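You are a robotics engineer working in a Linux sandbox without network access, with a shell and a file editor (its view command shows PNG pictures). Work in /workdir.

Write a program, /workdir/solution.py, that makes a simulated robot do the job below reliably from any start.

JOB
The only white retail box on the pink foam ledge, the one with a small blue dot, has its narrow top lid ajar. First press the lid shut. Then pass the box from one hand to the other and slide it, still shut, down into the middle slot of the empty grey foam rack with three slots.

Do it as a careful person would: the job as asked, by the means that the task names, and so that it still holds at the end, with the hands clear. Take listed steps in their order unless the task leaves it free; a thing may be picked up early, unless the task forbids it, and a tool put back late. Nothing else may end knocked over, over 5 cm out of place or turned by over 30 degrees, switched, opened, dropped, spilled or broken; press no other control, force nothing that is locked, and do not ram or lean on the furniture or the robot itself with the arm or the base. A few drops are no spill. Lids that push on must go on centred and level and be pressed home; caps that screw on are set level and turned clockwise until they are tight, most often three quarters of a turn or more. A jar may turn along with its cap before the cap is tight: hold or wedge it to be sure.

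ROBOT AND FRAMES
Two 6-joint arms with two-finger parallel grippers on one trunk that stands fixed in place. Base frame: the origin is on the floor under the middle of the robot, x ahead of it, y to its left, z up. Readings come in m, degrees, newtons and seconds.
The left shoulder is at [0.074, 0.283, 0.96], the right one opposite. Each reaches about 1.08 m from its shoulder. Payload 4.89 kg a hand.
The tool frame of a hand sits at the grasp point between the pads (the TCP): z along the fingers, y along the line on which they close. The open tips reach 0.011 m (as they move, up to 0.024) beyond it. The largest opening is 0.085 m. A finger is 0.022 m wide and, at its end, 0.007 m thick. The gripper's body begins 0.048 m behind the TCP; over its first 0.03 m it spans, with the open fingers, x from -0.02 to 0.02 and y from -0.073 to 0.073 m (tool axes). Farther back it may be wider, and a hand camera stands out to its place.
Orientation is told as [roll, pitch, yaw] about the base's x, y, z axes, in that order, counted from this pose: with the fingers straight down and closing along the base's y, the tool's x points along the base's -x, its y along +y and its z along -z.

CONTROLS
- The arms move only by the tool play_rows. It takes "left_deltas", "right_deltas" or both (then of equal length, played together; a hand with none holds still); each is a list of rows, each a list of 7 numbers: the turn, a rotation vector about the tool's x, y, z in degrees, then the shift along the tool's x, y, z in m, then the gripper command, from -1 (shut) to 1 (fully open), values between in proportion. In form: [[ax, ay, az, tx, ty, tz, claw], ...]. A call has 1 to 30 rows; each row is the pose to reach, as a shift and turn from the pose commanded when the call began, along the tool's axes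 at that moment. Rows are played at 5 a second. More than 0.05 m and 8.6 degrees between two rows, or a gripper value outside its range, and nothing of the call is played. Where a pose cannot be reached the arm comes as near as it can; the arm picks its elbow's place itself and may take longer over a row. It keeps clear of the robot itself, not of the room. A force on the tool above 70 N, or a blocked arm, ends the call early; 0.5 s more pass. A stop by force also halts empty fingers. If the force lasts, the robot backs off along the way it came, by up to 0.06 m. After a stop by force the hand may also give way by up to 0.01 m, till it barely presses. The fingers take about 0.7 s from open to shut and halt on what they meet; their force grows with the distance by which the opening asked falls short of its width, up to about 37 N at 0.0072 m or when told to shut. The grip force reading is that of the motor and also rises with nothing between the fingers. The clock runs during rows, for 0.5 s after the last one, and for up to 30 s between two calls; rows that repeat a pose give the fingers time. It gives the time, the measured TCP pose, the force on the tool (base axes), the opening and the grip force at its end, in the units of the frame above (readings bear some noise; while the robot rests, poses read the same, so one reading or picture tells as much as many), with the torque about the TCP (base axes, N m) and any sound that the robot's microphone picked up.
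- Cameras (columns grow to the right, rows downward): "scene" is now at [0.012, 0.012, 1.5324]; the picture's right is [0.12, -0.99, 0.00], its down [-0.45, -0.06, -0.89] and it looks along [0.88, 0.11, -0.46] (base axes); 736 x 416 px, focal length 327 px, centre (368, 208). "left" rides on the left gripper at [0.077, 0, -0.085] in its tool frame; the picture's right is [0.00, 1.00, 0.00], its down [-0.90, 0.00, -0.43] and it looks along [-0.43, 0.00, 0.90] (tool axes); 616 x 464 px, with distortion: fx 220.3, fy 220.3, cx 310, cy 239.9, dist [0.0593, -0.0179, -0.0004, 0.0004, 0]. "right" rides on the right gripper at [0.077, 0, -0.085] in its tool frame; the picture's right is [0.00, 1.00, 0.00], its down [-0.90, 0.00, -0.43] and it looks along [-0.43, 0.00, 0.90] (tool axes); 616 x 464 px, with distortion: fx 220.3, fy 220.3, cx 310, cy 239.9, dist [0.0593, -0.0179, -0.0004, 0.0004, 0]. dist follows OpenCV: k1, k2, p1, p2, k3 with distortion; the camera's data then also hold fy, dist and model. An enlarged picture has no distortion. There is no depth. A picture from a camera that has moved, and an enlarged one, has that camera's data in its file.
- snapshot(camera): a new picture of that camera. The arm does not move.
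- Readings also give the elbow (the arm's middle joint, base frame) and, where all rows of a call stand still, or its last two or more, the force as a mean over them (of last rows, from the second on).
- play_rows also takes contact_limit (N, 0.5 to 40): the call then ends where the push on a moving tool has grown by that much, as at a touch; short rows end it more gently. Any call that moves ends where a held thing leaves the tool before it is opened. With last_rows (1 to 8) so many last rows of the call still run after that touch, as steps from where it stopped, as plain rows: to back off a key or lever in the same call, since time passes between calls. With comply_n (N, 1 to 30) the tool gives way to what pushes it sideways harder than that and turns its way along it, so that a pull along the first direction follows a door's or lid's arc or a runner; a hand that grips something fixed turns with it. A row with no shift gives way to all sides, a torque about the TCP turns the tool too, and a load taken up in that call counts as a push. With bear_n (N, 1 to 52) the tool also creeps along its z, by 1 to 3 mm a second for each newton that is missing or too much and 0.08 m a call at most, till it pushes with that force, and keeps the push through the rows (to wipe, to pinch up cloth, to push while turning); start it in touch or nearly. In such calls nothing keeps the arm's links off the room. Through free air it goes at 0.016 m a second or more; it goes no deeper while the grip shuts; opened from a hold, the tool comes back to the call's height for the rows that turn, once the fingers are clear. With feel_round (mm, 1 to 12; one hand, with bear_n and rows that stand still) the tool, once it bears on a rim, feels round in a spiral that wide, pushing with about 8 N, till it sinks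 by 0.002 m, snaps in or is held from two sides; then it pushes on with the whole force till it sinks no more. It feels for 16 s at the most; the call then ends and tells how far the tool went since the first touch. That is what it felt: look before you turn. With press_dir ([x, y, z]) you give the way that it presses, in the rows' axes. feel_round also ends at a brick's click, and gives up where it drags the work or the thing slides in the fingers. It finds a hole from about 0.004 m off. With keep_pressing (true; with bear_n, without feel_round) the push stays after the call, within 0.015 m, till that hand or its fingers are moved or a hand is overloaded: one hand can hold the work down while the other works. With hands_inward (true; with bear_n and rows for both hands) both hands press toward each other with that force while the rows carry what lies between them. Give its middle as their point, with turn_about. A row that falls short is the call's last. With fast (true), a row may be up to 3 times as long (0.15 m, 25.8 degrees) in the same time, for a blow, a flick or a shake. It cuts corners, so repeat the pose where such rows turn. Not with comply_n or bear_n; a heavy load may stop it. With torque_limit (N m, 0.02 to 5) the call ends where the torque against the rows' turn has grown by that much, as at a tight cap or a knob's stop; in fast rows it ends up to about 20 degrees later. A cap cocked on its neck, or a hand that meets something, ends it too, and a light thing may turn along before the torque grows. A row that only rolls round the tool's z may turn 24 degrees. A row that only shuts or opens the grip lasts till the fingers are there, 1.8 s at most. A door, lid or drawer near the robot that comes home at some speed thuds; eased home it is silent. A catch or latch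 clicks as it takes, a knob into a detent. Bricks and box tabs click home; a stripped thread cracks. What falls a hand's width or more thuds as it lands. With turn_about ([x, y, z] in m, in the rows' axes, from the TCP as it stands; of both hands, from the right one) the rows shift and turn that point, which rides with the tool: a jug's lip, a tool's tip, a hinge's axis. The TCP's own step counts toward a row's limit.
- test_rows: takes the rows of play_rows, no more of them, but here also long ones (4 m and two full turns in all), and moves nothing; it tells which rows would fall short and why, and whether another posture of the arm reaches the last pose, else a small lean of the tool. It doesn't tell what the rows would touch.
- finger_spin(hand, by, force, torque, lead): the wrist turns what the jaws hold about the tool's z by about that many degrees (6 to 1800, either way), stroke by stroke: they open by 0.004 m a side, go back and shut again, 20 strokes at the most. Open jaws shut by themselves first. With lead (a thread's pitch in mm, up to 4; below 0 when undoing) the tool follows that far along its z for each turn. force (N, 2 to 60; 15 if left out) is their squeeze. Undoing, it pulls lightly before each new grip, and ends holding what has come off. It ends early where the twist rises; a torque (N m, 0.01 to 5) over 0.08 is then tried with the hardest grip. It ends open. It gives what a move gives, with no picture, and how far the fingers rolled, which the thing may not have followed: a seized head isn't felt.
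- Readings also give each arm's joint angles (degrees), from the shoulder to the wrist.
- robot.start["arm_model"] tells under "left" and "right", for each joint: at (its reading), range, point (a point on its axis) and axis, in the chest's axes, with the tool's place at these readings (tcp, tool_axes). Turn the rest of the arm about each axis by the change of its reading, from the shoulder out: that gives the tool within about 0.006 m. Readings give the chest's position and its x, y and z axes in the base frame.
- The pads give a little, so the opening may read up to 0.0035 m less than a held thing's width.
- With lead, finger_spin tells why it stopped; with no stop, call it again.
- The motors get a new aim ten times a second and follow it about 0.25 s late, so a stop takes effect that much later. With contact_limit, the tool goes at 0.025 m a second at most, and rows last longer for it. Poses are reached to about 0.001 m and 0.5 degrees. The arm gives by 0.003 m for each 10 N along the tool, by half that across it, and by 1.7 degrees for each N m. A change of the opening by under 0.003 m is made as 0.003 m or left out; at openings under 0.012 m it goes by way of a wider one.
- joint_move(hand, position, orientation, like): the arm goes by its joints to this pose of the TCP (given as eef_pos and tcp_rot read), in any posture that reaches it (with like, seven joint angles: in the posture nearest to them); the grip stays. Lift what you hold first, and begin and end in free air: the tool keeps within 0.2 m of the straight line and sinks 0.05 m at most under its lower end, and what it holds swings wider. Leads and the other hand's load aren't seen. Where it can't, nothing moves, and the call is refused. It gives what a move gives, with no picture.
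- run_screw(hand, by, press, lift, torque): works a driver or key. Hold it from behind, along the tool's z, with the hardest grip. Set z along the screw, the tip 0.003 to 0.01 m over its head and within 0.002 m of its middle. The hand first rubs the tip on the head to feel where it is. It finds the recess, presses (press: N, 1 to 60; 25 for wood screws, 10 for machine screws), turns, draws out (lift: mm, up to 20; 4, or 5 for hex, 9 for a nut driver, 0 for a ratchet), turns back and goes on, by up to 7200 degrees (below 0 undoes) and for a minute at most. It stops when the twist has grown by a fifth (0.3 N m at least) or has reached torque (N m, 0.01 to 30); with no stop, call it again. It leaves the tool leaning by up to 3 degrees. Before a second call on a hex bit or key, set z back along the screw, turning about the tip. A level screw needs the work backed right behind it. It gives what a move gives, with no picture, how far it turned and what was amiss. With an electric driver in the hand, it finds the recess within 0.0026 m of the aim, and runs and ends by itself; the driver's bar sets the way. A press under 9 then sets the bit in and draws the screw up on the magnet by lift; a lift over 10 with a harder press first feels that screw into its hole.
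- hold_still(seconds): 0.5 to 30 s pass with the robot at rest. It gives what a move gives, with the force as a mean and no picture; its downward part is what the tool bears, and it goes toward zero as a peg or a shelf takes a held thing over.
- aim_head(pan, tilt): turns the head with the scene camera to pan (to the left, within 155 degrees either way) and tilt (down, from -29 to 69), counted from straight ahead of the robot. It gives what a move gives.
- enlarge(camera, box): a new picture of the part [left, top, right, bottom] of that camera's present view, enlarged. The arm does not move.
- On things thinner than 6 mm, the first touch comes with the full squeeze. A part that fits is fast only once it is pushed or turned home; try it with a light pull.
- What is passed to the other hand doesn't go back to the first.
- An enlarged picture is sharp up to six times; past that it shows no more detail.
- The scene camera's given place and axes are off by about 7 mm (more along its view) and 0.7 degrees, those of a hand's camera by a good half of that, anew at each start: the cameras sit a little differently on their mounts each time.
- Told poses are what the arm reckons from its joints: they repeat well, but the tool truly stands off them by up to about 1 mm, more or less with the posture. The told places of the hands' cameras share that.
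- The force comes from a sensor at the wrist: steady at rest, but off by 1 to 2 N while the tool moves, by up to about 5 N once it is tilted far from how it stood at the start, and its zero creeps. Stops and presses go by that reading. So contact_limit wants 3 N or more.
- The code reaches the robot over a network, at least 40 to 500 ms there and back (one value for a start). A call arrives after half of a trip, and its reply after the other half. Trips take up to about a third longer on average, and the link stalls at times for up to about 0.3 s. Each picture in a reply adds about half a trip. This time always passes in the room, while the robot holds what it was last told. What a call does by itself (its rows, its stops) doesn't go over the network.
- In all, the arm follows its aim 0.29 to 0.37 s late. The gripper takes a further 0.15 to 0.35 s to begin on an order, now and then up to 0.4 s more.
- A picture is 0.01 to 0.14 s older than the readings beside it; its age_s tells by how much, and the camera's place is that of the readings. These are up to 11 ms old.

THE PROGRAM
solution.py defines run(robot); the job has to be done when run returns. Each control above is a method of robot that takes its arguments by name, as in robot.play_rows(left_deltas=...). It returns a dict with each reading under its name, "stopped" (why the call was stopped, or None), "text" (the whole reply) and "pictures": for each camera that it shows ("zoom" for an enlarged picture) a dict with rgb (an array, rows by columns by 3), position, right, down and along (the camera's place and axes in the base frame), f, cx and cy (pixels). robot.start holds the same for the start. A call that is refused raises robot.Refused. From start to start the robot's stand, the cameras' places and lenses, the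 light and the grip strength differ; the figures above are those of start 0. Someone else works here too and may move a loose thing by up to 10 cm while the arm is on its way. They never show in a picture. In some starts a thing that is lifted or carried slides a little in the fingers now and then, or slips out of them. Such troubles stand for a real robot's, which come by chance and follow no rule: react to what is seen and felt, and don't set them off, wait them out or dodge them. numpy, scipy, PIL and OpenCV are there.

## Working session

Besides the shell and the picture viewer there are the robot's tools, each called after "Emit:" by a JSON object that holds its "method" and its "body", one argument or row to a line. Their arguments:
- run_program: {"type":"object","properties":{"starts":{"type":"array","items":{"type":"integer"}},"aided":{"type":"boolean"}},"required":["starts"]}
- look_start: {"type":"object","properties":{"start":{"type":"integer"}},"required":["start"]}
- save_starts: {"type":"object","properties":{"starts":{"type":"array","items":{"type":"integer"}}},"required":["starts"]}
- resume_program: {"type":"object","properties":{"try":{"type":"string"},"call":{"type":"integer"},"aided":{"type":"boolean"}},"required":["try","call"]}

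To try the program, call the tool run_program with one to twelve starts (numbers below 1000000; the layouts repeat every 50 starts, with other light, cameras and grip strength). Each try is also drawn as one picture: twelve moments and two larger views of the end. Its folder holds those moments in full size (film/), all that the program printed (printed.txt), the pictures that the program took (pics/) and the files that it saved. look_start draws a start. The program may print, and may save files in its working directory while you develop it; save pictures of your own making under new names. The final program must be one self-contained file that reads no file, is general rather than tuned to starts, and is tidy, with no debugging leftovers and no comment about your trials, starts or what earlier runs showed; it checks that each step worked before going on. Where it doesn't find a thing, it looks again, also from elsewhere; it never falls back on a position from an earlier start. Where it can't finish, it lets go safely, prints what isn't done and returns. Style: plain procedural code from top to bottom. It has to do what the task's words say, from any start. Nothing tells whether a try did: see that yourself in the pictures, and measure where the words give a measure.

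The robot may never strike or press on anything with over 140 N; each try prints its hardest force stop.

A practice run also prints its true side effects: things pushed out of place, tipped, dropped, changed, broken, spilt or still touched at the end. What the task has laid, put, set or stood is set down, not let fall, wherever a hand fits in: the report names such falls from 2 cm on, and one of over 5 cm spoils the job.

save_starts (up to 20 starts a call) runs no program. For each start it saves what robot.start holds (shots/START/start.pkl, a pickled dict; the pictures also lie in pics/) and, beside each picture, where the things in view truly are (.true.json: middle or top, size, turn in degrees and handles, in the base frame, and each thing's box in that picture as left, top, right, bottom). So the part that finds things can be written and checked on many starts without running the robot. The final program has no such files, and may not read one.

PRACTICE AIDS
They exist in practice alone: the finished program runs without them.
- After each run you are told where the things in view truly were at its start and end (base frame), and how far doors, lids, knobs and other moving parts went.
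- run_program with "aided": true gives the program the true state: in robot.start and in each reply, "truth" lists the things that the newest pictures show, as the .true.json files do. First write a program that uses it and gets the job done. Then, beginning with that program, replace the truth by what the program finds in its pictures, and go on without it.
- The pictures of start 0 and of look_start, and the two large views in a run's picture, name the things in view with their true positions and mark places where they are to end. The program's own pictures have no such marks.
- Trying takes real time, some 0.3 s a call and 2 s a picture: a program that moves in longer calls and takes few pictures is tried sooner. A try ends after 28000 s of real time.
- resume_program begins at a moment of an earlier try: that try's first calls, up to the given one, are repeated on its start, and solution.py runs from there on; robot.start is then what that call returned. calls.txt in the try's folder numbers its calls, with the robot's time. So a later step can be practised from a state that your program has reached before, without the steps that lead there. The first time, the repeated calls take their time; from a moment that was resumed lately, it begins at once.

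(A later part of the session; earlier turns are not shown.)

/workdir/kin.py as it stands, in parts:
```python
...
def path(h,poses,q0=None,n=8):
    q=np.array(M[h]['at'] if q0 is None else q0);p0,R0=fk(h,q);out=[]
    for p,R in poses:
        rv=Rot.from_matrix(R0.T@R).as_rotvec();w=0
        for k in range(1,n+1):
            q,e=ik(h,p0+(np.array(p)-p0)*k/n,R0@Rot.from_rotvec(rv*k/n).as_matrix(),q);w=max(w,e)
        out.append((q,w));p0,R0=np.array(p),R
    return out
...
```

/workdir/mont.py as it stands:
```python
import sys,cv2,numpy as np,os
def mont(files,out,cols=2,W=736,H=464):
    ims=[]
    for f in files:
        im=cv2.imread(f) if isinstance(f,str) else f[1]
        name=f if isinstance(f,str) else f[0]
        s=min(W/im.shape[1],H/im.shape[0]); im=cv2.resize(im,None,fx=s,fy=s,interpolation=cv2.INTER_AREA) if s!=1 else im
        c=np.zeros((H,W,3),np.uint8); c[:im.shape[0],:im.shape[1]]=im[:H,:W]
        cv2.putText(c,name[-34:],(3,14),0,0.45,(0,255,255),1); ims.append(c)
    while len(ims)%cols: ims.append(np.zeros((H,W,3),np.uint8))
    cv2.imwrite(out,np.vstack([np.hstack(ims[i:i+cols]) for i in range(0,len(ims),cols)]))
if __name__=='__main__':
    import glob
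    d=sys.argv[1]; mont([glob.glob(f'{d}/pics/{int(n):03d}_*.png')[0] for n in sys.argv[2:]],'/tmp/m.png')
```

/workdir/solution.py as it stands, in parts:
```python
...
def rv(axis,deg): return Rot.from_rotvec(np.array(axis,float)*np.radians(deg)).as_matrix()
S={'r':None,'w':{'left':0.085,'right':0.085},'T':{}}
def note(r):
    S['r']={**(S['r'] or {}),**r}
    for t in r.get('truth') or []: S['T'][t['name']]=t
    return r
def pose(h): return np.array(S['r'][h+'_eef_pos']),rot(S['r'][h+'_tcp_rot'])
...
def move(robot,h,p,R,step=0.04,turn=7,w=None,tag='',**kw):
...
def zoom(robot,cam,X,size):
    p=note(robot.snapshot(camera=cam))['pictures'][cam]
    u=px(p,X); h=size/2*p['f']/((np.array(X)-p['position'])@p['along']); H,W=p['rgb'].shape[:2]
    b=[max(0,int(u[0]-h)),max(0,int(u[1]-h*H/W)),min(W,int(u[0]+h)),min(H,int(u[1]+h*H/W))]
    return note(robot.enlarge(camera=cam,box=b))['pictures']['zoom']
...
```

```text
truly, at the end (base frame, m): blue-dot retail box lid middle [0.876, -0.05, 0.887], turned to -0.0 degrees (shut 0.0, open 110.0); blue-dot retail box middle [0.871, -0.05, 0.824], turned -90.0 degrees; middle rack slot top [0.865, -0.05, 0.762], turned -90.0 degrees; blue-dot retail box right dust flap middle [0.876, -0.123, 0.886], turned to 0.9 degrees (shut 0.0, open 90.0); blue-dot retail box tuck tab middle [0.865, -0.05, 0.882], turned to 88.1 degrees (shut 90.0, open 22.0); foam box rack middle [0.866, -0.05, 0.775], turned -90.0 degrees; white backing scrap middle [1.006, 0.139, 0.799], turned -90.0 degrees; grey tape ball middle [0.828, -0.239, 0.755], turned -90.0 degrees; backing strip hank middle [1.019, 0.032, 0.801], turned -90.0 degrees; white backing scrap middle [0.996, -0.342, 0.799], turned -90.0 degrees; first foam jig middle [1.136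, -0.126, 0.812], turned -90.0 degrees; pink-dot retail box tuck tab middle [1.118, 0.144, 0.802], turned to 16.0 degrees (shut 90.0, open 22.0); yellow film scrap middle [0.802, -0.375, 0.765], turned -90.0 degrees; pink-dot retail box lid middle [1.135, 0.144, 0.799], turned to 84.4 degrees (shut 0.0, open 110.0); pink-dot retail box left dust flap middle [1.137, 0.064, 0.809], turned to 80.0 degrees (shut 0.0, open 90.0); first green pallet middle [1.131, 0.033, 0.794], slid to -0.0 (shut 0.0, open 0.343)
truly, parts that move: blue-dot retail box lid turns from 0 (shut) to 110 (open) degrees: 23.3 at the start, -0 to 23.3 on the way, -0 at the end; blue-dot retail box tuck tab turns from 90 (shut) to 22 (open) degrees: 103 at the start, 87.9 to 103 on the way, 88.1 at the end; pink-dot retail box tuck tab turns from 90 (shut) to 22 (open) degrees: 16 at the start, 16 to 16 on the way, 16 at the end; pink-dot retail box lid turns from 0 (shut) to 110 (open) degrees: 84.4 at the start, 84.4 to 84.4 on the way, 84.4 at the end; first green pallet slides from 0 (shut) to 343 (open) mm: -0 at the start, -0 to -0 on the way, -0 at the end; blue-dot retail box right dust flap turns from 0 (shut) to 90 (open) degrees: 0.9 at the start, 0.9 to 0.9 on the way, 0.9 at the end; pink-dot retail box left dust flap turns from 0 (shut) to 90 (open) degrees: 80 at the start, 80 to 80 on the way, 80 at the end
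      T [0.865, -0.019, 0.883] -90.0 0 lid -0.0 [0.866, -0.019, 0.946] rack [0.866, -0.05, 0.775] -90.0
34.1 pre right [0.8648, -0.1009, 0.9918] [0.2, -34.9, 90.0] F [2.1, -0.5, -2.9] M [0.35, 0.31, 0.16] w 0.0605 0.1 None []
      T [0.865, -0.02, 0.883] -90.0 0 lid -0.0 [0.866, -0.02, 0.946] rack [0.866, -0.05, 0.775] -90.0
36.5 in right [0.8661, -0.0551, 0.9259] [0.1, -34.9, 89.9] F [2.4, -0.8, -2.4] M [0.33, 0.32, 0.2] w 0.0601 0.1 None []
38.8 grip right [0.8649, -0.0553, 0.9257] [-0.1, -34.9, 90.1] F [0.5, -1.4, -2.7] M [0.39, 0.37, 0.38] w 0.0244 12.0 None []
38.8  left [0.8648, 0.0349, 0.9076] [-0.2, 60.0, 89.8] F [1.3, 1.3, -0.8] M [-0.1, -0.11, -0.13] w 0.0255 19.4 None []
      T [0.865, -0.02, 0.883] -90.0 0 lid -0.0 [0.866, -0.02, 0.946] rack [0.866, -0.05, 0.775] -90.0
40.7 grip left [0.8649, 0.0349, 0.9076] [-0.2, 60.0, 89.8] F [-0.4, 0.9, 0.3] M [-0.09, -0.08, -0.03] w 0.0605 0.0 None []
40.7  right [0.8653, -0.0552, 0.9255] [-0.3, -34.8, 89.8] F [2.0, -0.7, -2.5] M [0.3, 0.3, 0.17] w 0.0244 12.1 None []
42.5 back left [0.8647, 0.1221, 0.9573] [-0.2, 60.0, 89.9] F [0.4, 0.2, 0.5] M [0.0, -0.02, -0.13] w 0.0605 0.1 None []
      T [0.866, -0.02, 0.882] -90.0 0 lid -0.0 [0.866, -0.02, 0.945] rack [0.866, -0.05, 0.775] -90.0
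44.5 hover right [0.875, -0.0845, 0.9033] [4.7, -35.3, 87.4] F [2.0, -0.2, -2.1] M [0.21, 0.3, 0.17] w 0.0244 12.9 None []
45.5 hover right [0.8749, -0.0854, 0.9031] [5.3, -34.7, 87.0] F [2.4, -0.1, -2.4] M [0.24, 0.35, 0.19] w 0.0244 12.6 None []
      T [0.872, -0.05, 0.86] -90.0 4 lid -0.0 [0.877, -0.05, 0.923] rack [0.866, -0.05, 0.775] -90.0
49.0 down right [0.8726, -0.0855, 0.8673] [4.7, -34.8, 87.5] F [2.5, -0.3, -1.5] M [0.28, 0.31, 0.19] w 0.0249 13.1 stopped in row 11 (right hand): the force on the tool changed by as much as was asked; the commanded pose now lies on the row's line, as far along as the tool got ["stopped in row 11 (right hand): the force on the tool changed by as much as was asked; the commanded pose now lies on the row's line, as far along as the tool got"]
      T [0.87, -0.05, 0.825] -90.0 4 lid -0.0 [0.875, -0.05, 0.888] rack [0.866, -0.05, 0.775] -90.0
51.1 grip right [0.8726, -0.0855, 0.8674] [4.7, -34.8, 87.4] F [2.3, -0.1, -2.2] M [0.26, 0.34, 0.19] w 0.0601 0.3 None []
53.2 back right [0.8778, -0.1429, 0.949] [4.7, -34.8, 87.4] F [1.9, -0.4, -2.8] M [0.33, 0.3, 0.14] w 0.0601 0.1 None []
      T [0.871, -0.05, 0.824] -90.0 4 lid -0.0 [0.876, -0.05, 0.887] rack [0.866, -0.05, 0.775] -90.0

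start 10: the program ran to its end; ended at 57 s after 38 calls; force stops 0; side effects: box broken; picture: runs/006_start10/film.png
truly, at the start (base frame, m): blue-dot retail box lid middle [0.807, 0.158, 0.88], turned to 23.3 degrees (shut 0.0, open 110.0); blue-dot retail box middle [0.806, 0.158, 0.812], turned -72.0 degrees; middle rack slot top [0.815, -0.1, 0.762], turned -90.0 degrees; blue-dot retail box tuck tab middle [0.796, 0.155, 0.878], turned to 103.0 degrees (shut 90.0, open 22.0); foam box rack middle [0.816, -0.1, 0.775], turned -90.0 degrees; blue-dot retail box right dust flap middle [0.828, 0.089, 0.876], turned to 13.4 degrees (shut 0.0, open 90.0); grey tape ball middle [0.778, -0.289, 0.755], turned -90.0 degrees; mobile phone middle [0.806, 0.358, 0.754], turned -89.0 degrees; yellow film scrap middle [0.752, -0.425, 0.765], turned -90.0 degrees; backing strip hank middle [0.969, -0.018, 0.801], turned -90.0 degrees; white backing scrap middle [0.964, -0.358, 0.8], turned -90.0 degrees
truly, at the end (base frame, m): blue-dot retail box lid middle [0.827, -0.08, 0.903], turned to 12.9 degrees (shut 0.0, open 110.0); blue-dot retail box middle [0.821, -0.092, 0.838], turned -90.0 degrees; middle rack slot top [0.815, -0.1, 0.762], turned -90.0 degrees; blue-dot retail box right dust flap middle [0.827, -0.152, 0.913], turned to 7.5 degrees (shut 0.0, open 90.0); blue-dot retail box tuck tab middle [0.817, -0.081, 0.899], turned to 107.9 degrees (shut 90.0, open 22.0); white backing scrap middle [0.956, 0.089, 0.799], turned -90.0 degrees; foam box rack middle [0.816, -0.1, 0.775], turned -90.0 degrees; backing strip hank middle [0.969, -0.018, 0.801], turned -90.0 degrees; grey tape ball middle [0.778, -0.289, 0.755], turned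 -90.0 degrees; white backing scrap middle [0.964, -0.358, 0.8], turned -90.0 degrees; white backing scrap middle [0.946, -0.392, 0.799], turned -90.0 degrees; pink-dot retail box tuck tab middle [1.068, 0.094, 0.802], turned to 16.0 degrees (shut 90.0, open 22.0); first foam jig middle [1.086, -0.176, 0.812], turned -90.0 degrees; pink-dot retail box lid middle [1.085, 0.094, 0.799], turned to 84.4 degrees (shut 0.0, open 110.0); pink-dot retail box left dust flap middle [1.087, 0.014, 0.809], turned to 80.0 degrees (shut 0.0, open 90.0); first green pallet middle [1.081, -0.017, 0.794], slid to -0.0 (shut 0.0, open 0.343)
truly, parts that move: blue-dot retail box lid turns from 0 (shut) to 110 (open) degrees: 23.3 at the start, -0 to 23.3 on the way, 12.9 at the end; blue-dot retail box tuck tab turns from 90 (shut) to 22 (open) degrees: 103 at the start, 87.9 to 118.4 on the way, 107.9 at the end; blue-dot retail box right dust flap turns from 0 (shut) to 90 (open) degrees: 13.4 at the start, 0.8 to 13.4 on the way, 7.5 at the end; pink-dot retail box tuck tab turns from 90 (shut) to 22 (open) degrees: 16 at the start, 16 to 16 on the way, 16 at the end; pink-dot retail box lid turns from 0 (shut) to 110 (open) degrees: 84.4 at the start, 84.4 to 84.4 on the way, 84.4 at the end; pink-dot retail box left dust flap turns from 0 (shut) to 90 (open) degrees: 80 at the start, 80 to 80 on the way, 80 at the end; first green pallet slides from 0 (shut) to 343 (open) mm: -0 at the start, -0 to -0 on the way, -0 at the end
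3 28.9 None []
      T [0.815, -0.071, 0.884] -90.0 0 lid 9.1 [0.816, -0.071, 0.949] rack [0.816, -0.1, 0.775] -90.0
37.5 pre right [0.8151, -0.1504, 0.9915] [0.1, -35.0, 89.8] F [0.6, -1.2, 0.0] M [0.16, 0.09, 0.04] w 0.0603 0.0 None []
      T [0.815, -0.071, 0.884] -90.0 0 lid 10.8 [0.816, -0.071, 0.949] rack [0.816, -0.1, 0.775] -90.0
40.0 in right [0.8152, -0.1062, 0.9268] [0.2, -35.0, 89.8] F [0.5, -1.2, -0.3] M [0.17, 0.07, 0.03] w 0.0603 0.1 None []
41.8 grip right [0.8152, -0.1062, 0.9266] [0.1, -35.1, 90.0] F [0.7, -1.1, 0.1] M [0.18, 0.08, 0.04] w 0.0231 27.4 None []
41.8  left [0.8149, -0.0153, 0.907] [0.1, 59.7, 90.1] F [1.5, 1.8, 0.2] M [0.05, 0.13, -0.22] w 0.0207 28.3 None []
      T [0.814, -0.071, 0.884] -90.0 0 lid 11.9 [0.816, -0.071, 0.949] rack [0.816, -0.1, 0.775] -90.0
43.9 grip left [0.8149, -0.0155, 0.9075] [0.0, 60.1, 90.1] F [2.2, 1.3, 0.4] M [-0.14, 0.18, -0.26] w 0.06 0.0 None []
43.9  right [0.8149, -0.1064, 0.9263] [0.1, -35.0, 90.0] F [0.7, -0.6, -0.7] M [0.12, 0.1, 0.03] w 0.0231 28.2 None []
46.0 back left [0.815, 0.0709, 0.9575] [0.0, 60.2, 90.1] F [2.0, 2.1, 0.1] M [-0.22, 0.17, -0.22] w 0.06 0.0 None []
      T [0.814, -0.071, 0.883] -90.0 0 lid 12.3 [0.815, -0.071, 0.949] rack [0.816, -0.1, 0.775] -90.0
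48.2 hover right [0.8247, -0.1347, 0.9036] [4.6, -35.1, 87.4] F [0.8, -0.7, 0.0] M [0.06, 0.12, 0.06] w 0.0231 28.4 None []
49.4 hover right [0.8249, -0.1355, 0.9027] [5.1, -34.5, 87.2] F [0.6, -0.8, 0.3] M [0.06, 0.06, 0.0] w 0.0231 28.3 None []
      T [0.821, -0.101, 0.86] -90.0 4 lid 12.5 [0.827, -0.1, 0.925] rack [0.816, -0.1, 0.775] -90.0
51.6 down right [0.8244, -0.1356, 0.8956] [5.0, -34.4, 87.2] F [1.5, -0.4, 1.8] M [0.04, 0.11, 0.06] w 0.0231 28.0 stopped in row 5 (right hand): the force on the tool changed by as much as was asked; the commanded pose now lies on the row's line, as far along as the tool got ["stopped in row 5 (right hand): the force on the tool changed by as much as was asked; the commanded pose now lies on the row's line, as far along as the tool got"]
      T [0.82, -0.101, 0.852] -89.0 4 lid 12.4 [0.826, -0.1, 0.918] rack [0.816, -0.1, 0.775] -90.0
53.8 grip right [0.8245, -0.1357, 0.8942] [5.0, -34.9, 87.2] F [0.7, -1.4, -0.5] M [0.21, 0.12, 0.03] w 0.0603 0.1 None []
55.9 back right [0.8305, -0.192, 0.9763] [5.0, -34.9, 87.2] F [1.0, -1.0, -0.4] M [0.14, 0.14, 0.07] w 0.0603 0.1 None []
      T [0.821, -0.092, 0.838] -90.0 11 lid 12.9 [0.827, -0.08, 0.903] rack [0.816, -0.1, 0.775] -90.0
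```

```bash
cd /workdir; for s in 1 2 3 4 5 6 7 8 9 10; do echo "== $s"; head -23 runs/006_start$s/printed.txt | grep -E "^W|T \[|press|grip|carry" | sed -E "s/rack \[.*//; s/stopped in row[^']*'[^']*'//; s/M \[[^]]*\]//; s/^ +//" | awk '!(/^T/ && $0==p){print} /^T/{p=$0}' | cut -c1-170; done
```

```text
== 1
W 0.02
T [0.856, 0.208, 0.812] -72.0 0 lid 23.3 [0.857, 0.208, 0.88] rack None None
T [0.856, 0.208, 0.812] -72.0 0 lid 23.3 [0.857, 0.208, 0.88] 
10.9 press left [0.8522, 0.2089, 0.8998] [-20.2, -0.3, 17.6] F [-1.1, 1.9, 3.5]  w 0.0 13.3 heard: thud, thud', "stopped in row 15 (left hand): the force on the tool chan
T [0.857, 0.208, 0.813] -72.0 1 lid -0.0 [0.859, 0.209, 0.876] 
T [0.856, 0.208, 0.812] -72.0 0 lid -0.0 [0.856, 0.208, 0.876] 
23.6 grip left [0.8388, 0.2602, 0.8362] [-0.1, 60.2, 107.9] F [-0.8, 5.6, 2.2]  w 0.027 14.3 None []
T [0.856, 0.208, 0.813] -72.0 0 lid -0.0 [0.856, 0.208, 0.876] 
T [0.855, 0.208, 0.883] -72.0 0 lid -0.0 [0.856, 0.208, 0.947] 
28.4 carry left [0.8533, 0.1334, 0.9069] [-0.2, 60.1, 97.3] F [-0.2, 5.9, 2.0]  w 0.0205 0.0 ]
T [0.854, 0.157, 0.812] -78.0 0 lid -0.0 [0.855, 0.157, 0.876] 
== 2
W 0.018
T [0.806, 0.158, 0.812] -72.0 0 lid 23.3 [0.807, 0.158, 0.88] 
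9.5 press left [0.8022, 0.158, 0.8999] [-20.1, 0.0, 18.1] F [1.1, 0.7, 2.5]  w 0.0 22.8 heard: thud, thud', "stopped in row 15 (left hand): the force on the tool changed 
T [0.806, 0.158, 0.812] -72.0 0 lid -0.0 [0.806, 0.158, 0.876] 
21.2 grip left [0.7884, 0.2106, 0.8365] [0.0, 59.6, 107.6] F [2.3, 0.1, 0.1]  w 0.0239 21.8 None []
T [0.805, 0.158, 0.812] -72.0 0 lid 0.9 [0.806, 0.158, 0.876] 
T [0.806, 0.158, 0.882] -72.0 0 lid 2.6 [0.807, 0.158, 0.946] 
26.7 carry left [0.8153, -0.0148, 0.9084] [-1.0, 60.3, 89.2] F [2.4, 0.2, -1.1]  w 0.0239 22.5 None []
T [0.816, -0.071, 0.885] -90.0 1 lid 4.0 [0.816, -0.07, 0.949] 
== 3
W 0.018
T [0.856, 0.158, 0.812] -72.0 0 lid 23.3 [0.857, 0.158, 0.88] 
10.4 press left [0.8516, 0.1584, 0.9011] [-20.1, -0.1, 18.0] F [-0.1, 0.6, 3.4]  w 0.0 20.1 heard: thud, thud', "stopped in row 14 (left hand): the force on the tool chan
T [0.856, 0.158, 0.813] -72.0 0 lid -0.0 [0.857, 0.158, 0.876] 
T [0.856, 0.158, 0.812] -72.0 0 lid -0.0 [0.856, 0.158, 0.876] 
22.6 grip left [0.8386, 0.2097, 0.8368] [0.4, 59.5, 108.7] F [1.0, 2.5, 1.8]  w 0.0264 22.4 None []
T [0.855, 0.158, 0.813] -72.0 0 lid -0.0 [0.856, 0.158, 0.876] 
T [0.856, 0.158, 0.884] -72.0 0 lid -0.0 [0.856, 0.159, 0.947] 
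28.7 carry left [0.8637, -0.0145, 0.9084] [-0.7, 60.1, 89.2] F [1.0, 2.0, 0.3]  w 0.0256 21.3 None []
T [0.863, -0.07, 0.884] -91.0 1 lid -0.0 [0.863, -0.069, 0.947] 
== 4
W 0.0
T [0.906, 0.158, 0.812] -72.0 0 lid 23.3 [0.907, 0.158, 0.88] rack None None
T [0.906, 0.158, 0.812] -72.0 0 lid 23.3 [0.907, 0.158, 0.88] 
12.0 press left [0.9014, 0.1582, 0.9001] [-20.3, 0.0, 18.0] F [-0.8, 1.5, 1.5]  w 0.0 23.9 heard: thud, thud', "stopped in row 15 (left hand): the force on the tool chang
T [0.906, 0.158, 0.813] -72.0 1 lid -0.0 [0.908, 0.159, 0.876] 
T [0.906, 0.158, 0.812] -72.0 0 lid -0.0 [0.906, 0.158, 0.876] 
26.1 grip left [0.8891, 0.2099, 0.8367] [0.5, 60.1, 108.5] F [0.0, 5.4, -4.2]  w 0.024 29.4 None []
T [0.906, 0.158, 0.813] -72.0 0 lid 0.2 [0.907, 0.158, 0.876] 
T [0.906, 0.159, 0.883] -72.0 0 lid 2.9 [0.907, 0.159, 0.947] 
33.0 carry left [0.9142, -0.0151, 0.907] [-0.2, 59.9, 89.9] F [0.1, 5.6, -4.6]  w 0.0228 28.9 None []
T [0.914, -0.07, 0.883] -90.0 0 lid 5.4 [0.915, -0.07, 0.947] 
== 5
W 0.0
T [0.856, 0.208, 0.812] -72.0 0 lid 23.3 [0.857, 0.208, 0.88] 
11.2 press left [0.8517, 0.2085, 0.8995] [-20.1, -0.2, 17.9] F [0.5, 0.3, 3.2]  w 0.0 32.8 heard: thud, thud', "stopped in row 15 (left hand): the force on the tool chang
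T [0.857, 0.208, 0.813] -72.0 1 lid -0.0 [0.858, 0.209, 0.876] 
T [0.856, 0.208, 0.812] -72.0 0 lid -0.0 [0.856, 0.208, 0.876] 
24.6 grip left [0.8392, 0.2606, 0.8372] [0.2, 60.1, 108.0] F [4.2, 1.3, 1.0]  w 0.0211 40.8 None ['heard: crack']
T [0.856, 0.208, 0.813] -72.0 0 lid 3.9 [0.857, 0.209, 0.877] 
T [0.856, 0.208, 0.882] -72.0 0 lid 7.9 [0.857, 0.208, 0.947] 
31.1 carry left [0.8653, 0.0354, 0.9079] [-0.4, 60.1, 89.9] F [4.6, 2.0, 0.0]  w 0.0204 40.0 None []
T [0.865, -0.02, 0.883] -90.0 0 lid 10.4 [0.866, -0.02, 0.949] 
== 6
W 0.02
T [0.806, 0.158, 0.812] -72.0 0 lid 23.3 [0.807, 0.158, 0.88] 
13.8 press left [0.8022, 0.1588, 0.8995] [-20.2, -0.2, 17.8] F [-1.4, -0.3, 2.4]  w 0.0 31.9 heard: thud, thud', "stopped in row 15 (left hand): the force on the tool cha
T [0.806, 0.158, 0.813] -72.0 0 lid -0.0 [0.807, 0.158, 0.876] 
T [0.806, 0.158, 0.812] -72.0 0 lid -0.0 [0.806, 0.158, 0.876] 
29.9 grip left [0.7882, 0.2096, 0.8377] [0.4, 60.1, 108.2] F [-0.6, 1.5, -1.0]  w 0.0255 21.8 None []
T [0.805, 0.158, 0.813] -72.0 0 lid -0.0 [0.806, 0.158, 0.876] 
T [0.806, 0.159, 0.882] -72.0 0 lid -0.0 [0.807, 0.159, 0.945] 
37.4 carry left [0.8144, -0.0148, 0.9072] [-0.5, 59.9, 89.5] F [-2.0, 0.7, -1.8]  w 0.0252 20.5 None []
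T [0.815, -0.069, 0.882] -90.0 1 lid -0.0 [0.815, -0.069, 0.945] 
== 7
W 0.0
T [0.856, 0.158, 0.812] -72.0 0 lid 23.3 [0.857, 0.158, 0.88] 
9.5 press left [0.8522, 0.1584, 0.8998] [-20.3, -0.1, 18.1] F [0.7, -0.2, 3.6]  w 0.0 31.8 heard: thud, thud', "stopped in row 15 (left hand): the force on the tool chang
T [0.856, 0.158, 0.813] -72.0 0 lid -0.0 [0.857, 0.158, 0.876] 
T [0.856, 0.158, 0.812] -72.0 0 lid -0.0 [0.856, 0.158, 0.876] 
20.8 grip left [0.839, 0.2104, 0.8365] [-0.2, 60.3, 108.1] F [3.1, 0.5, 3.1]  w 0.0204 40.7 None ['heard: crack']
T [0.856, 0.158, 0.813] -72.0 0 lid 5.1 [0.857, 0.158, 0.877] 
T [0.856, 0.158, 0.883] -72.0 0 lid 9.0 [0.857, 0.158, 0.948] 
26.5 carry left [0.865, -0.0151, 0.9074] [-0.4, 59.9, 89.7] F [3.5, 0.7, 1.4]  w 0.02 40.6 None []
T [0.865, -0.07, 0.883] -90.0 0 lid 11.5 [0.866, -0.071, 0.949] 
== 8
W 0.0
T [0.906, 0.158, 0.812] -72.0 0 lid 23.3 [0.907, 0.158, 0.88] 
11.5 press left [0.9013, 0.1584, 0.9003] [-19.9, 0.0, 18.0] F [-0.4, -0.3, 2.3]  w 0.0 27.8 heard: thud, thud', "stopped in row 15 (left hand): the force on the tool chan
T [0.906, 0.158, 0.813] -72.0 1 lid -0.0 [0.908, 0.159, 0.876] 
T [0.906, 0.158, 0.812] -72.0 0 lid -0.0 [0.906, 0.158, 0.876] 
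24.7 grip left [0.8892, 0.2104, 0.8363] [-0.2, 60.0, 108.2] F [-0.3, -0.6, 0.1]  w 0.024 33.3 None []
T [0.906, 0.158, 0.813] -72.0 0 lid 4.7 [0.907, 0.158, 0.877] 
T [0.906, 0.158, 0.884] -72.0 0 lid 8.7 [0.907, 0.158, 0.949] 
31.2 carry left [0.9144, -0.0155, 0.9073] [0.3, 59.9, 90.0] F [-0.3, -0.6, -0.8]  w 0.0228 33.6 None ['heard: crack']
T [0.913, -0.071, 0.884] -91.0 0 lid 11.7 [0.915, -0.071, 0.949] 
== 9
W 0.02
T [0.856, 0.208, 0.812] -72.0 0 lid 23.3 [0.857, 0.208, 0.88] rack None None
T [0.856, 0.208, 0.812] -72.0 0 lid 23.3 [0.857, 0.208, 0.88] 
10.8 press left [0.8525, 0.2088, 0.9002] [-20.0, -0.2, 18.2] F [-0.3, 0.0, 2.3]  w 0.0 17.7 heard: thud, thud', "stopped in row 15 (left hand): the force on the tool chan
T [0.856, 0.208, 0.813] -72.0 0 lid -0.0 [0.857, 0.208, 0.876] 
T [0.856, 0.208, 0.812] -72.0 0 lid -0.0 [0.856, 0.208, 0.876] 
23.9 grip left [0.8391, 0.2603, 0.8374] [0.3, 59.8, 108.2] F [-0.6, 0.9, 0.7]  w 0.026 20.4 None []
T [0.856, 0.208, 0.813] -72.0 0 lid -0.0 [0.857, 0.208, 0.876] 
T [0.856, 0.208, 0.882] -72.0 0 lid -0.0 [0.857, 0.208, 0.945] 
30.1 carry left [0.8649, 0.0356, 0.9076] [0.1, 60.0, 90.1] F [0.2, 0.2, -0.7]  w 0.026 19.8 None []
T [0.865, -0.019, 0.883] -90.0 0 lid -0.0 [0.866, -0.019, 0.946] 
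== 10
W 0.0
T [0.806, 0.158, 0.812] -72.0 0 lid 23.3 [0.807, 0.158, 0.88] 
12.8 press left [0.8026, 0.1582, 0.9005] [-19.8, 0.0, 18.2] F [0.6, 0.3, 2.3]  w 0.0 21.3 heard: thud, thud', "stopped in row 14 (left hand): the force on the tool change
T [0.806, 0.158, 0.813] -72.0 0 lid -0.0 [0.807, 0.158, 0.876] 
T [0.806, 0.158, 0.812] -72.0 0 lid -0.0 [0.806, 0.158, 0.876] 
26.4 grip left [0.788, 0.2112, 0.8359] [-0.2, 59.4, 108.1] F [2.0, 2.2, 0.5]  w 0.0219 28.7 None []
T [0.805, 0.158, 0.813] -72.0 0 lid 2.7 [0.806, 0.158, 0.876] 
T [0.806, 0.157, 0.885] -72.0 0 lid 6.7 [0.807, 0.158, 0.949] 
33.3 carry left [0.8151, -0.0152, 0.9073] [0.1, 59.7, 90.1] F [1.6, 2.5, -0.5]  w 0.0213 28.9 None []
T [0.815, -0.071, 0.884] -90.0 0 lid 9.1 [0.816, -0.071, 0.949] 
```

```bash
cd /workdir; cat runs/005_start0/pics/077_zoom.json; echo; cat runs/005_start0/pics/076_right.json; echo; cat > t1.py <<'E'
from kin import *
np.set_printoptions(precision=3,suppress=True,linewidth=170)
def unit(v): v=np.array(v,float); return v/np.linalg.norm(v)
def frame(z,x):
    z=unit(z); y=unit(np.cross(z,x)); return np.c_[np.cross(y,z),y,z]
def view(target,d,dist,side):
    d=unit(d); R=frame(-d,side)@frame([-0.232,0,0.973],[1,0,0]).T
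    return np.array(target)+d*dist-R@np.array([0.077,0,-0.085]),R
V={'left':[((-0.7,0.25,0.7),0.30,(-1,0,0)),((-0.7,0.25,0.7),0.30,(0,1,0)),((-0.7,0.25,0.7),0.30,(-1,0,0)),((-0.25,0.55,0.8),0.34,(0,-1,0))],
   'right':[((-0.55,-0.1,0.8),0.28,(0,1,0)),((-0.55,-0.1,0.8),0.28,(-1,0,0)),((-0.15,-0.7,0.7),0.28,(0,-1,0))]}
for rack in ((0.915,-0.1,0.79),(0.865,-0.05,0.79),(0.815,-0.1,0.79)):
  for h in V:
    P=[view(rack,*v) for v in V[h]]
    for (p,R),(q,e) in zip(P,path(h,P)): print(h,p-rack,q.round(0),round(e,1))
E
python3 t1.py
```

```text
{"position": [0.9264, -0.2476, 0.9275], "right": [-0.9972, 0.0012, 0.0753], "down": [0.0661, 0.4912, 0.8685], "along": [-0.0359, 0.8711, -0.4899], "f": 441.7, "cx": 310.9, "cy": 377.6, "age_s": 0.085}
{"position": [0.9264, -0.2476, 0.9275], "right": [-0.9971, 0.0013, 0.0754], "down": [0.0663, 0.4913, 0.8685], "along": [-0.0359, 0.871, -0.49], "f": 220.3, "cx": 310.0, "cy": 239.9, "fy": 220.3, "dist": [0.0593, -0.0179, -0.0004, 0.0004, 0], "model": "radial", "age_s": 0.102}
left [-0.097  0.062  0.172] [ 21.  44.   0.  70. 149.  85.  28.] 0.0
left [-0.146 -0.005  0.146] [ 34.  49.   0.  71. 160. 112. -65.] 0.0
left [-0.097  0.062  0.172] [ 21.  44.   0.  70. 149.  85.  28.] 0.0
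left [-0.051  0.178  0.162] [  2.  48.   0.  68. 135.  44.  93.] 0.0
right [-0.098 -0.073  0.142] [  3.  35.   0.  93. 164.  72.  93.] 0.0
right [-0.056 -0.022  0.178] [ 11.  42.   0.  66. 130.  87.  12.] 0.0
right [-0.035 -0.086  0.163] [ -2.  45.   0.  63. 119.  59. -92.] 0.0
left [-0.097  0.062  0.172] [ 18.  36.   0.  86. 156.  83.  26.] 0.0
left [-0.146 -0.005  0.146] [ 33.  41.   0.  87. 168. 112. -66.] 0.0
left [-0.097  0.062  0.172] [ 18.  36.   0.  86. 156.  83.  26.] 0.0
left [-0.051  0.178  0.162] [ -1.  40.   0.  82. 137.  43.  88.] 0.0
right [-0.098 -0.073  0.142] [  8.  32.   0.  99. 168.  75.  97.] 0.0
right [-0.056 -0.022  0.178] [ 15.  38.   0.  72. 133.  89.  17.] 0.0
right [-0.035 -0.086  0.163] [  2.  40.   0.  73. 126.  60. -88.] 0.0
left [-0.097  0.062  0.172] [ 24.  34.   0.  89. 158.  86.  31.] 0.0
left [-0.146 -0.005  0.146] [ 39.  41.   0.  87. 166. 116. -61.] 0.0
left [-0.097  0.062  0.172] [ 24.  34.   0.  89. 158.  86.  31.] 0.0
left [-0.051  0.178  0.162] [  3.  36.   0.  90. 146.  44.  94.] 0.0
right [-0.098 -0.073  0.142] [  4.  25.   0. 110. 171.  73.  93.] 0.0
right [-0.056 -0.022  0.178] [ 12.  30.   0.  86. 138.  88.  14.] 0.0
right [-0.035 -0.086  0.163] [ -2.  32.   0.  85. 129.  59. -92.] 0.0
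```

```bash
cd /workdir; cat >> lib_motion.txt <<'E'
def unit(v): v=np.array(v,float); return v/np.linalg.norm(v)
def frame(z,x):
    z=unit(z); y=unit(np.cross(z,x)); return np.c_[np.cross(y,z),y,z]
def view(target,d,dist,side):
    d=unit(d); R=frame(-d,side)@frame([-0.232,0,0.973],[1,0,0]).T
    return np.array(target)+d*dist-R@np.array([0.077,0,-0.085]),R
E
cat lib_motion.txt > solution.py; cat >> solution.py <<'E'
import builtins
def rep(*a): pass
def run(robot):
    note(robot.start)
    note(robot.aim_head(pan=3,tilt=35))
    note(robot.snapshot(camera='scene'))
    B=S['T']['blue-dot retail box']; c=np.array(B['centre']); u=rv(UP,B['yaw'])[:,0]; n=np.cross(u,UP)
    rk=np.array(S['T']['middle rack slot']['top'])+UP*0.03
    zoom(robot,'scene',(c+rk)/2,0.9); zoom(robot,'scene',c,0.36); zoom(robot,'scene',rk,0.36)
    home=pose('right')
    for v in [((-0.55,-0.1,0.8),0.28,(0,1,0)),((-0.55,-0.1,0.8),0.28,(-1,0,0)),((-0.15,-0.7,0.7),0.28,(0,-1,0))]:
        move(robot,'right',*view(rk,*v)); note(robot.hold_still(seconds=0.5)); zoom(robot,'right',rk,0.40)
    move(robot,'right',rk+[-0.1,-0.25,0.2],pose('right')[1])
    for v in [((-0.7,0.25,0.7),0.30,(0,1,0)),((-0.7,0.25,0.7),0.30,(-1,0,0)),((-0.25,0.55,0.8),0.34,(0,-1,0))]:
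        move(robot,'left',*view(rk,*v)); note(robot.hold_still(seconds=0.5)); zoom(robot,'left',rk,0.40)
    for v in [(n+UP*0.8-u*0.2,0.26,-UP),(n+UP*0.25,0.22,-UP)]:
        move(robot,'left',*view(c,*v)); note(robot.hold_still(seconds=0.5)); zoom(robot,'left',c,0.32)
    print(S['T']['blue-dot retail box']['centre'],S['T']['middle rack slot']['top'])
E
```

```text
(no output)
```

Emit:
{"method": "run_program", "body": {
  "starts": [11,12,13,14],
  "aided": true
}}

```text
start 11: the program ran to its end; ended at 54 s after 41 calls; force stops 0; side effects: none; picture: runs/007_start11/film.png
truly, at the start (base frame, m): blue-dot retail box lid middle [0.857, 0.158, 0.88], turned to 23.3 degrees (shut 0.0, open 110.0); blue-dot retail box middle [0.856, 0.158, 0.812], turned -72.0 degrees; middle rack slot top [0.865, -0.1, 0.762], turned -90.0 degrees; blue-dot retail box tuck tab middle [0.846, 0.155, 0.878], turned to 103.0 degrees (shut 90.0, open 22.0); foam box rack middle [0.866, -0.1, 0.775], turned -90.0 degrees; grey tape ball middle [0.828, -0.289, 0.755], turned -90.0 degrees
truly, at the end (base frame, m): blue-dot retail box lid middle [0.857, 0.158, 0.88], turned to 23.3 degrees (shut 0.0, open 110.0); blue-dot retail box middle [0.856, 0.158, 0.812], turned -72.0 degrees; middle rack slot top [0.865, -0.1, 0.762], turned -90.0 degrees; blue-dot retail box tuck tab middle [0.846, 0.155, 0.878], turned to 103.0 degrees (shut 90.0, open 22.0); yellow film scrap middle [0.802, -0.425, 0.765], turned -90.0 degrees; grey tape ball middle [0.828, -0.289, 0.755], turned -90.0 degrees; yellow film scrap middle [0.797, -0.507, 0.767], turned -90.0 degrees; foam box rack middle [0.866, -0.1, 0.775], turned -90.0 degrees; mobile phone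 middle [0.856, 0.358, 0.754], turned -89.0 degrees; white backing scrap middle [0.996, -0.392, 0.799], turned -90.0 degrees; backing strip hank middle [1.019, -0.018, 0.801], turned -90.0 degrees; white backing scrap middle [1.014, -0.358, 0.8], turned -90.0 degrees; grey tape ball middle [0.84, -0.607, 0.756], turned -90.0 degrees; pink-dot retail box tuck tab middle [1.118, 0.094, 0.802], turned to 16.0 degrees (shut 90.0, open 22.0); pink-dot retail box lid middle [1.135, 0.094, 0.799], turned to 84.4 degrees (shut 0.0, open 110.0); pink-dot retail box right dust flap middle [1.14, 0.174, 0.809], turned to 80.0 degrees (shut 0.0, open 90.0)
truly, parts that move: blue-dot retail box lid turns from 0 (shut) to 110 (open) degrees: 23.3 at the start, 23.3 to 23.3 on the way, 23.3 at the end; blue-dot retail box tuck tab turns from 90 (shut) to 22 (open) degrees: 103 at the start, 103 to 103 on the way, 103 at the end; blue-dot retail box left dust flap turns from 0 (shut) to 90 (open) degrees: 13.4 at the start, 13.4 to 13.4 on the way, 13.4 at the end; first green pallet slides from 0 (shut) to 343 (open) mm: -0 at the start, -0 to -0 on the way, -0 at the end; pink-dot retail box left dust flap turns from 0 (shut) to 90 (open) degrees: 80 at the start, 80 to 80 on the way, 80 at the end; pink-dot retail box tuck tab turns from 90 (shut) to 22 (open) degrees: 16 at the start, 16 to 16 on the way, 16 at the end; blue-dot retail box right dust flap turns from 0 (shut) to 90 (open) degrees: 13.4 at the start, 13.4 to 13.4 on the way, 13.4 at the end; second green pallet slides from 0 (shut) to 343 (open) mm: 0 at the start, 0 to 0 on the way, 0 at the end
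[0.856, 0.158, 0.812] [0.865, -0.1, 0.762]

start 12: the program ran to its end; ended at 57 s after 41 calls; force stops 0; side effects: none; picture: runs/007_start12/film.png
truly, at the start (base frame, m): blue-dot retail box lid middle [0.907, 0.158, 0.88], turned to 23.3 degrees (shut 0.0, open 110.0); blue-dot retail box middle [0.906, 0.158, 0.812], turned -72.0 degrees; middle rack slot top [0.915, -0.1, 0.762], turned -90.0 degrees; blue-dot retail box left dust flap middle [0.883, 0.227, 0.876], turned to 13.4 degrees (shut 0.0, open 90.0); blue-dot retail box tuck tab middle [0.896, 0.155, 0.878], turned to 103.0 degrees (shut 90.0, open 22.0); mobile phone middle [0.906, 0.358, 0.754], turned -89.0 degrees
truly, at the end (base frame, m): blue-dot retail box lid middle [0.907, 0.158, 0.88], turned to 23.3 degrees (shut 0.0, open 110.0); blue-dot retail box middle [0.906, 0.158, 0.812], turned -72.0 degrees; blue-dot retail box tuck tab middle [0.896, 0.155, 0.878], turned to 103.0 degrees (shut 90.0, open 22.0); yellow film scrap middle [0.852, -0.425, 0.765], turned -90.0 degrees; grey tape ball middle [0.878, -0.289, 0.755], turned -90.0 degrees; yellow film scrap middle [0.847, -0.507, 0.767], turned -90.0 degrees; foam box rack middle [0.916, -0.1, 0.775], turned -90.0 degrees; mobile phone middle [0.906, 0.358, 0.754], turned -89.0 degrees; white backing scrap middle [1.046, -0.392, 0.799], turned -90.0 degrees; backing strip hank middle [1.069, -0.018, 0.801], turned -90.0 degrees; white backing scrap middle [1.064, -0.358, 0.8], turned -90.0 degrees; grey tape ball middle [0.89, -0.607, 0.756], turned -90.0 degrees; pink-dot retail box tuck tab middle [1.168, 0.094, 0.802], turned to 16.0 degrees (shut 90.0, open 22.0); pink-dot retail box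 lid middle [1.185, 0.094, 0.799], turned to 84.4 degrees (shut 0.0, open 110.0); pink-dot retail box right dust flap middle [1.19, 0.174, 0.809], turned to 80.0 degrees (shut 0.0, open 90.0); pink-dot retail box left dust flap middle [1.187, 0.014, 0.809], turned to 80.0 degrees (shut 0.0, open 90.0)
truly, parts that move: blue-dot retail box lid turns from 0 (shut) to 110 (open) degrees: 23.3 at the start, 23.3 to 23.3 on the way, 23.3 at the end; blue-dot retail box left dust flap turns from 0 (shut) to 90 (open) degrees: 13.4 at the start, 13.4 to 13.4 on the way, 13.4 at the end; blue-dot retail box tuck tab turns from 90 (shut) to 22 (open) degrees: 103 at the start, 103 to 103 on the way, 103 at the end; first green pallet slides from 0 (shut) to 343 (open) mm: -0 at the start, -0 to -0 on the way, -0 at the end; pink-dot retail box left dust flap turns from 0 (shut) to 90 (open) degrees: 80 at the start, 80 to 80 on the way, 80 at the end; pink-dot retail box tuck tab turns from 90 (shut) to 22 (open) degrees: 16 at the start, 16 to 16 on the way, 16 at the end; blue-dot retail box right dust flap turns from 0 (shut) to 90 (open) degrees: 13.4 at the start, 13.4 to 13.4 on the way, 13.4 at the end; second green pallet slides from 0 (shut) to 343 (open) mm: 0 at the start, 0 to 0 on the way, 0 at the end
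[0.906, 0.158, 0.812] [0.915, -0.1, 0.762]

start 13: the program ran to its end; ended at 40 s after 41 calls; force stops 0; side effects: none; picture: runs/007_start13/film.png
truly, at the start (base frame, m): blue-dot retail box lid middle [0.857, 0.208, 0.88], turned to 23.3 degrees (shut 0.0, open 110.0); blue-dot retail box middle [0.856, 0.208, 0.812], turned -72.0 degrees; middle rack slot top [0.865, -0.05, 0.762], turned -90.0 degrees; mobile phone middle [0.856, 0.408, 0.754], turned -89.0 degrees; blue-dot retail box tuck tab middle [0.846, 0.205, 0.878], turned to 103.0 degrees (shut 90.0, open 22.0); grey tape ball middle [0.828, -0.239, 0.755], turned -90.0 degrees
truly, at the end (base frame, m): blue-dot retail box lid middle [0.857, 0.208, 0.88], turned to 23.3 degrees (shut 0.0, open 110.0); blue-dot retail box middle [0.856, 0.208, 0.812], turned -72.0 degrees; middle rack slot top [0.865, -0.05, 0.762], turned -90.0 degrees; blue-dot retail box tuck tab middle [0.846, 0.205, 0.878], turned to 103.0 degrees (shut 90.0, open 22.0); yellow film scrap middle [0.802, -0.375, 0.765], turned -90.0 degrees; grey tape ball middle [0.828, -0.239, 0.755], turned -90.0 degrees; yellow film scrap middle [0.797, -0.457, 0.767], turned -90.0 degrees; foam box rack middle [0.866, -0.05, 0.775], turned -90.0 degrees; mobile phone middle [0.856, 0.408, 0.754], turned -89.0 degrees; white backing scrap middle [0.996, -0.342, 0.799], turned -90.0 degrees; backing strip hank middle [1.019, 0.032, 0.801], turned -90.0 degrees; white backing scrap middle [1.014, -0.308, 0.8], turned -90.0 degrees; grey tape ball middle [0.84, -0.557, 0.756], turned -90.0 degrees; pink-dot retail box tuck tab middle [1.118, 0.144, 0.802], turned to 16.0 degrees (shut 90.0, open 22.0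); pink-dot retail box lid middle [1.135, 0.144, 0.799], turned to 84.4 degrees (shut 0.0, open 110.0); pink-dot retail box right dust flap middle [1.14, 0.224, 0.809], turned to 80.0 degrees (shut 0.0, open 90.0)
truly, parts that move: blue-dot retail box lid turns from 0 (shut) to 110 (open) degrees: 23.3 at the start, 23.3 to 23.3 on the way, 23.3 at the end; blue-dot retail box tuck tab turns from 90 (shut) to 22 (open) degrees: 103 at the start, 103 to 103 on the way, 103 at the end; blue-dot retail box left dust flap turns from 0 (shut) to 90 (open) degrees: 13.4 at the start, 13.4 to 13.4 on the way, 13.4 at the end; first green pallet slides from 0 (shut) to 343 (open) mm: -0 at the start, -0 to -0 on the way, -0 at the end; pink-dot retail box left dust flap turns from 0 (shut) to 90 (open) degrees: 80 at the start, 80 to 80 on the way, 80 at the end; pink-dot retail box tuck tab turns from 90 (shut) to 22 (open) degrees: 16 at the start, 16 to 16 on the way, 16 at the end; blue-dot retail box right dust flap turns from 0 (shut) to 90 (open) degrees: 13.4 at the start, 13.4 to 13.4 on the way, 13.4 at the end; second green pallet slides from 0 (shut) to 343 (open) mm: 0 at the start, 0 to 0 on the way, 0 at the end
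[0.856, 0.208, 0.812] [0.865, -0.05, 0.762]

start 14: the program ran to its end; ended at 41 s after 41 calls; force stops 0; side effects: none; picture: runs/007_start14/film.png
truly, at the start (base frame, m): blue-dot retail box lid middle [0.807, 0.159, 0.88], turned to 23.3 degrees (shut 0.0, open 110.0); blue-dot retail box middle [0.806, 0.158, 0.812], turned -72.0 degrees; middle rack slot top [0.815, -0.1, 0.762], turned -90.0 degrees; blue-dot retail box tuck tab middle [0.796, 0.155, 0.878], turned to 103.0 degrees (shut 90.0, open 22.0); grey tape ball middle [0.778, -0.288, 0.755], turned -90.0 degrees; foam box rack middle [0.816, -0.1, 0.775], turned -90.0 degrees; mobile phone middle [0.806, 0.358, 0.754], turned -89.0 degrees
truly, at the end (base frame, m): blue-dot retail box lid middle [0.807, 0.159, 0.88], turned to 23.3 degrees (shut 0.0, open 110.0); blue-dot retail box middle [0.806, 0.158, 0.812], turned -72.0 degrees; middle rack slot top [0.815, -0.1, 0.762], turned -90.0 degrees; blue-dot retail box tuck tab middle [0.796, 0.155, 0.878], turned to 103.0 degrees (shut 90.0, open 22.0); yellow film scrap middle [0.752, -0.425, 0.765], turned -90.0 degrees; grey tape ball middle [0.778, -0.288, 0.755], turned -90.0 degrees; yellow film scrap middle [0.747, -0.507, 0.767], turned -90.0 degrees; foam box rack middle [0.816, -0.1, 0.775], turned -90.0 degrees; mobile phone middle [0.806, 0.358, 0.754], turned -89.0 degrees; white backing scrap middle [0.946, -0.392, 0.799], turned -90.0 degrees; backing strip hank middle [0.969, -0.018, 0.801], turned -90.0 degrees; white backing scrap middle [0.964, -0.358, 0.8], turned -90.0 degrees; grey tape ball middle [0.79, -0.607, 0.756], turned -90.0 degrees; pink-dot retail box tuck tab middle [1.068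, 0.095, 0.802], turned to 16.0 degrees (shut 90.0, open 22.0); pink-dot retail box lid middle [1.085, 0.094, 0.799], turned to 84.4 degrees (shut 0.0, open 110.0); pink-dot retail box right dust flap middle [1.09, 0.174, 0.809], turned to 80.0 degrees (shut 0.0, open 90.0)
truly, parts that move: blue-dot retail box lid turns from 0 (shut) to 110 (open) degrees: 23.3 at the start, 23.3 to 23.3 on the way, 23.3 at the end; blue-dot retail box tuck tab turns from 90 (shut) to 22 (open) degrees: 103 at the start, 103 to 103 on the way, 103 at the end; blue-dot retail box left dust flap turns from 0 (shut) to 90 (open) degrees: 13.4 at the start, 13.4 to 13.4 on the way, 13.4 at the end; first green pallet slides from 0 (shut) to 343 (open) mm: -0 at the start, -0 to -0 on the way, -0 at the end; pink-dot retail box left dust flap turns from 0 (shut) to 90 (open) degrees: 80 at the start, 80 to 80 on the way, 80 at the end; pink-dot retail box tuck tab turns from 90 (shut) to 22 (open) degrees: 16 at the start, 16 to 16 on the way, 16 at the end; pink-dot retail box lid turns from 0 (shut) to 110 (open) degrees: 84.4 at the start, 84.4 to 84.4 on the way, 84.4 at the end; blue-dot retail box right dust flap turns from 0 (shut) to 90 (open) degrees: 13.4 at the start, 13.4 to 13.4 on the way, 13.4 at the end
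[0.806, 0.158, 0.812] [0.815, -0.1, 0.762]
```

```bash
cd /workdir; ls runs/007_start11/pics | grep zoom.png | tr '\n' ' '; python3 - <<'E'
from mont import mont; import glob
f=lambda s:sorted(glob.glob(f'runs/007_start{s}/pics/*zoom.png'))
a=[f(11)[0],f(12)[3],f(13)[4],f(14)[5],f(11)[6],f(12)[7],f(13)[8],f(14)[9],f(12)[10]]
mont(a,'/tmp/m.png',cols=3,W=500,H=376)
E
```

```text
004_zoom.png 006_zoom.png 008_zoom.png 013_zoom.png 018_zoom.png 023_zoom.png 029_zoom.png 034_zoom.png 039_zoom.png 044_zoom.png 049_zoom.png 
```

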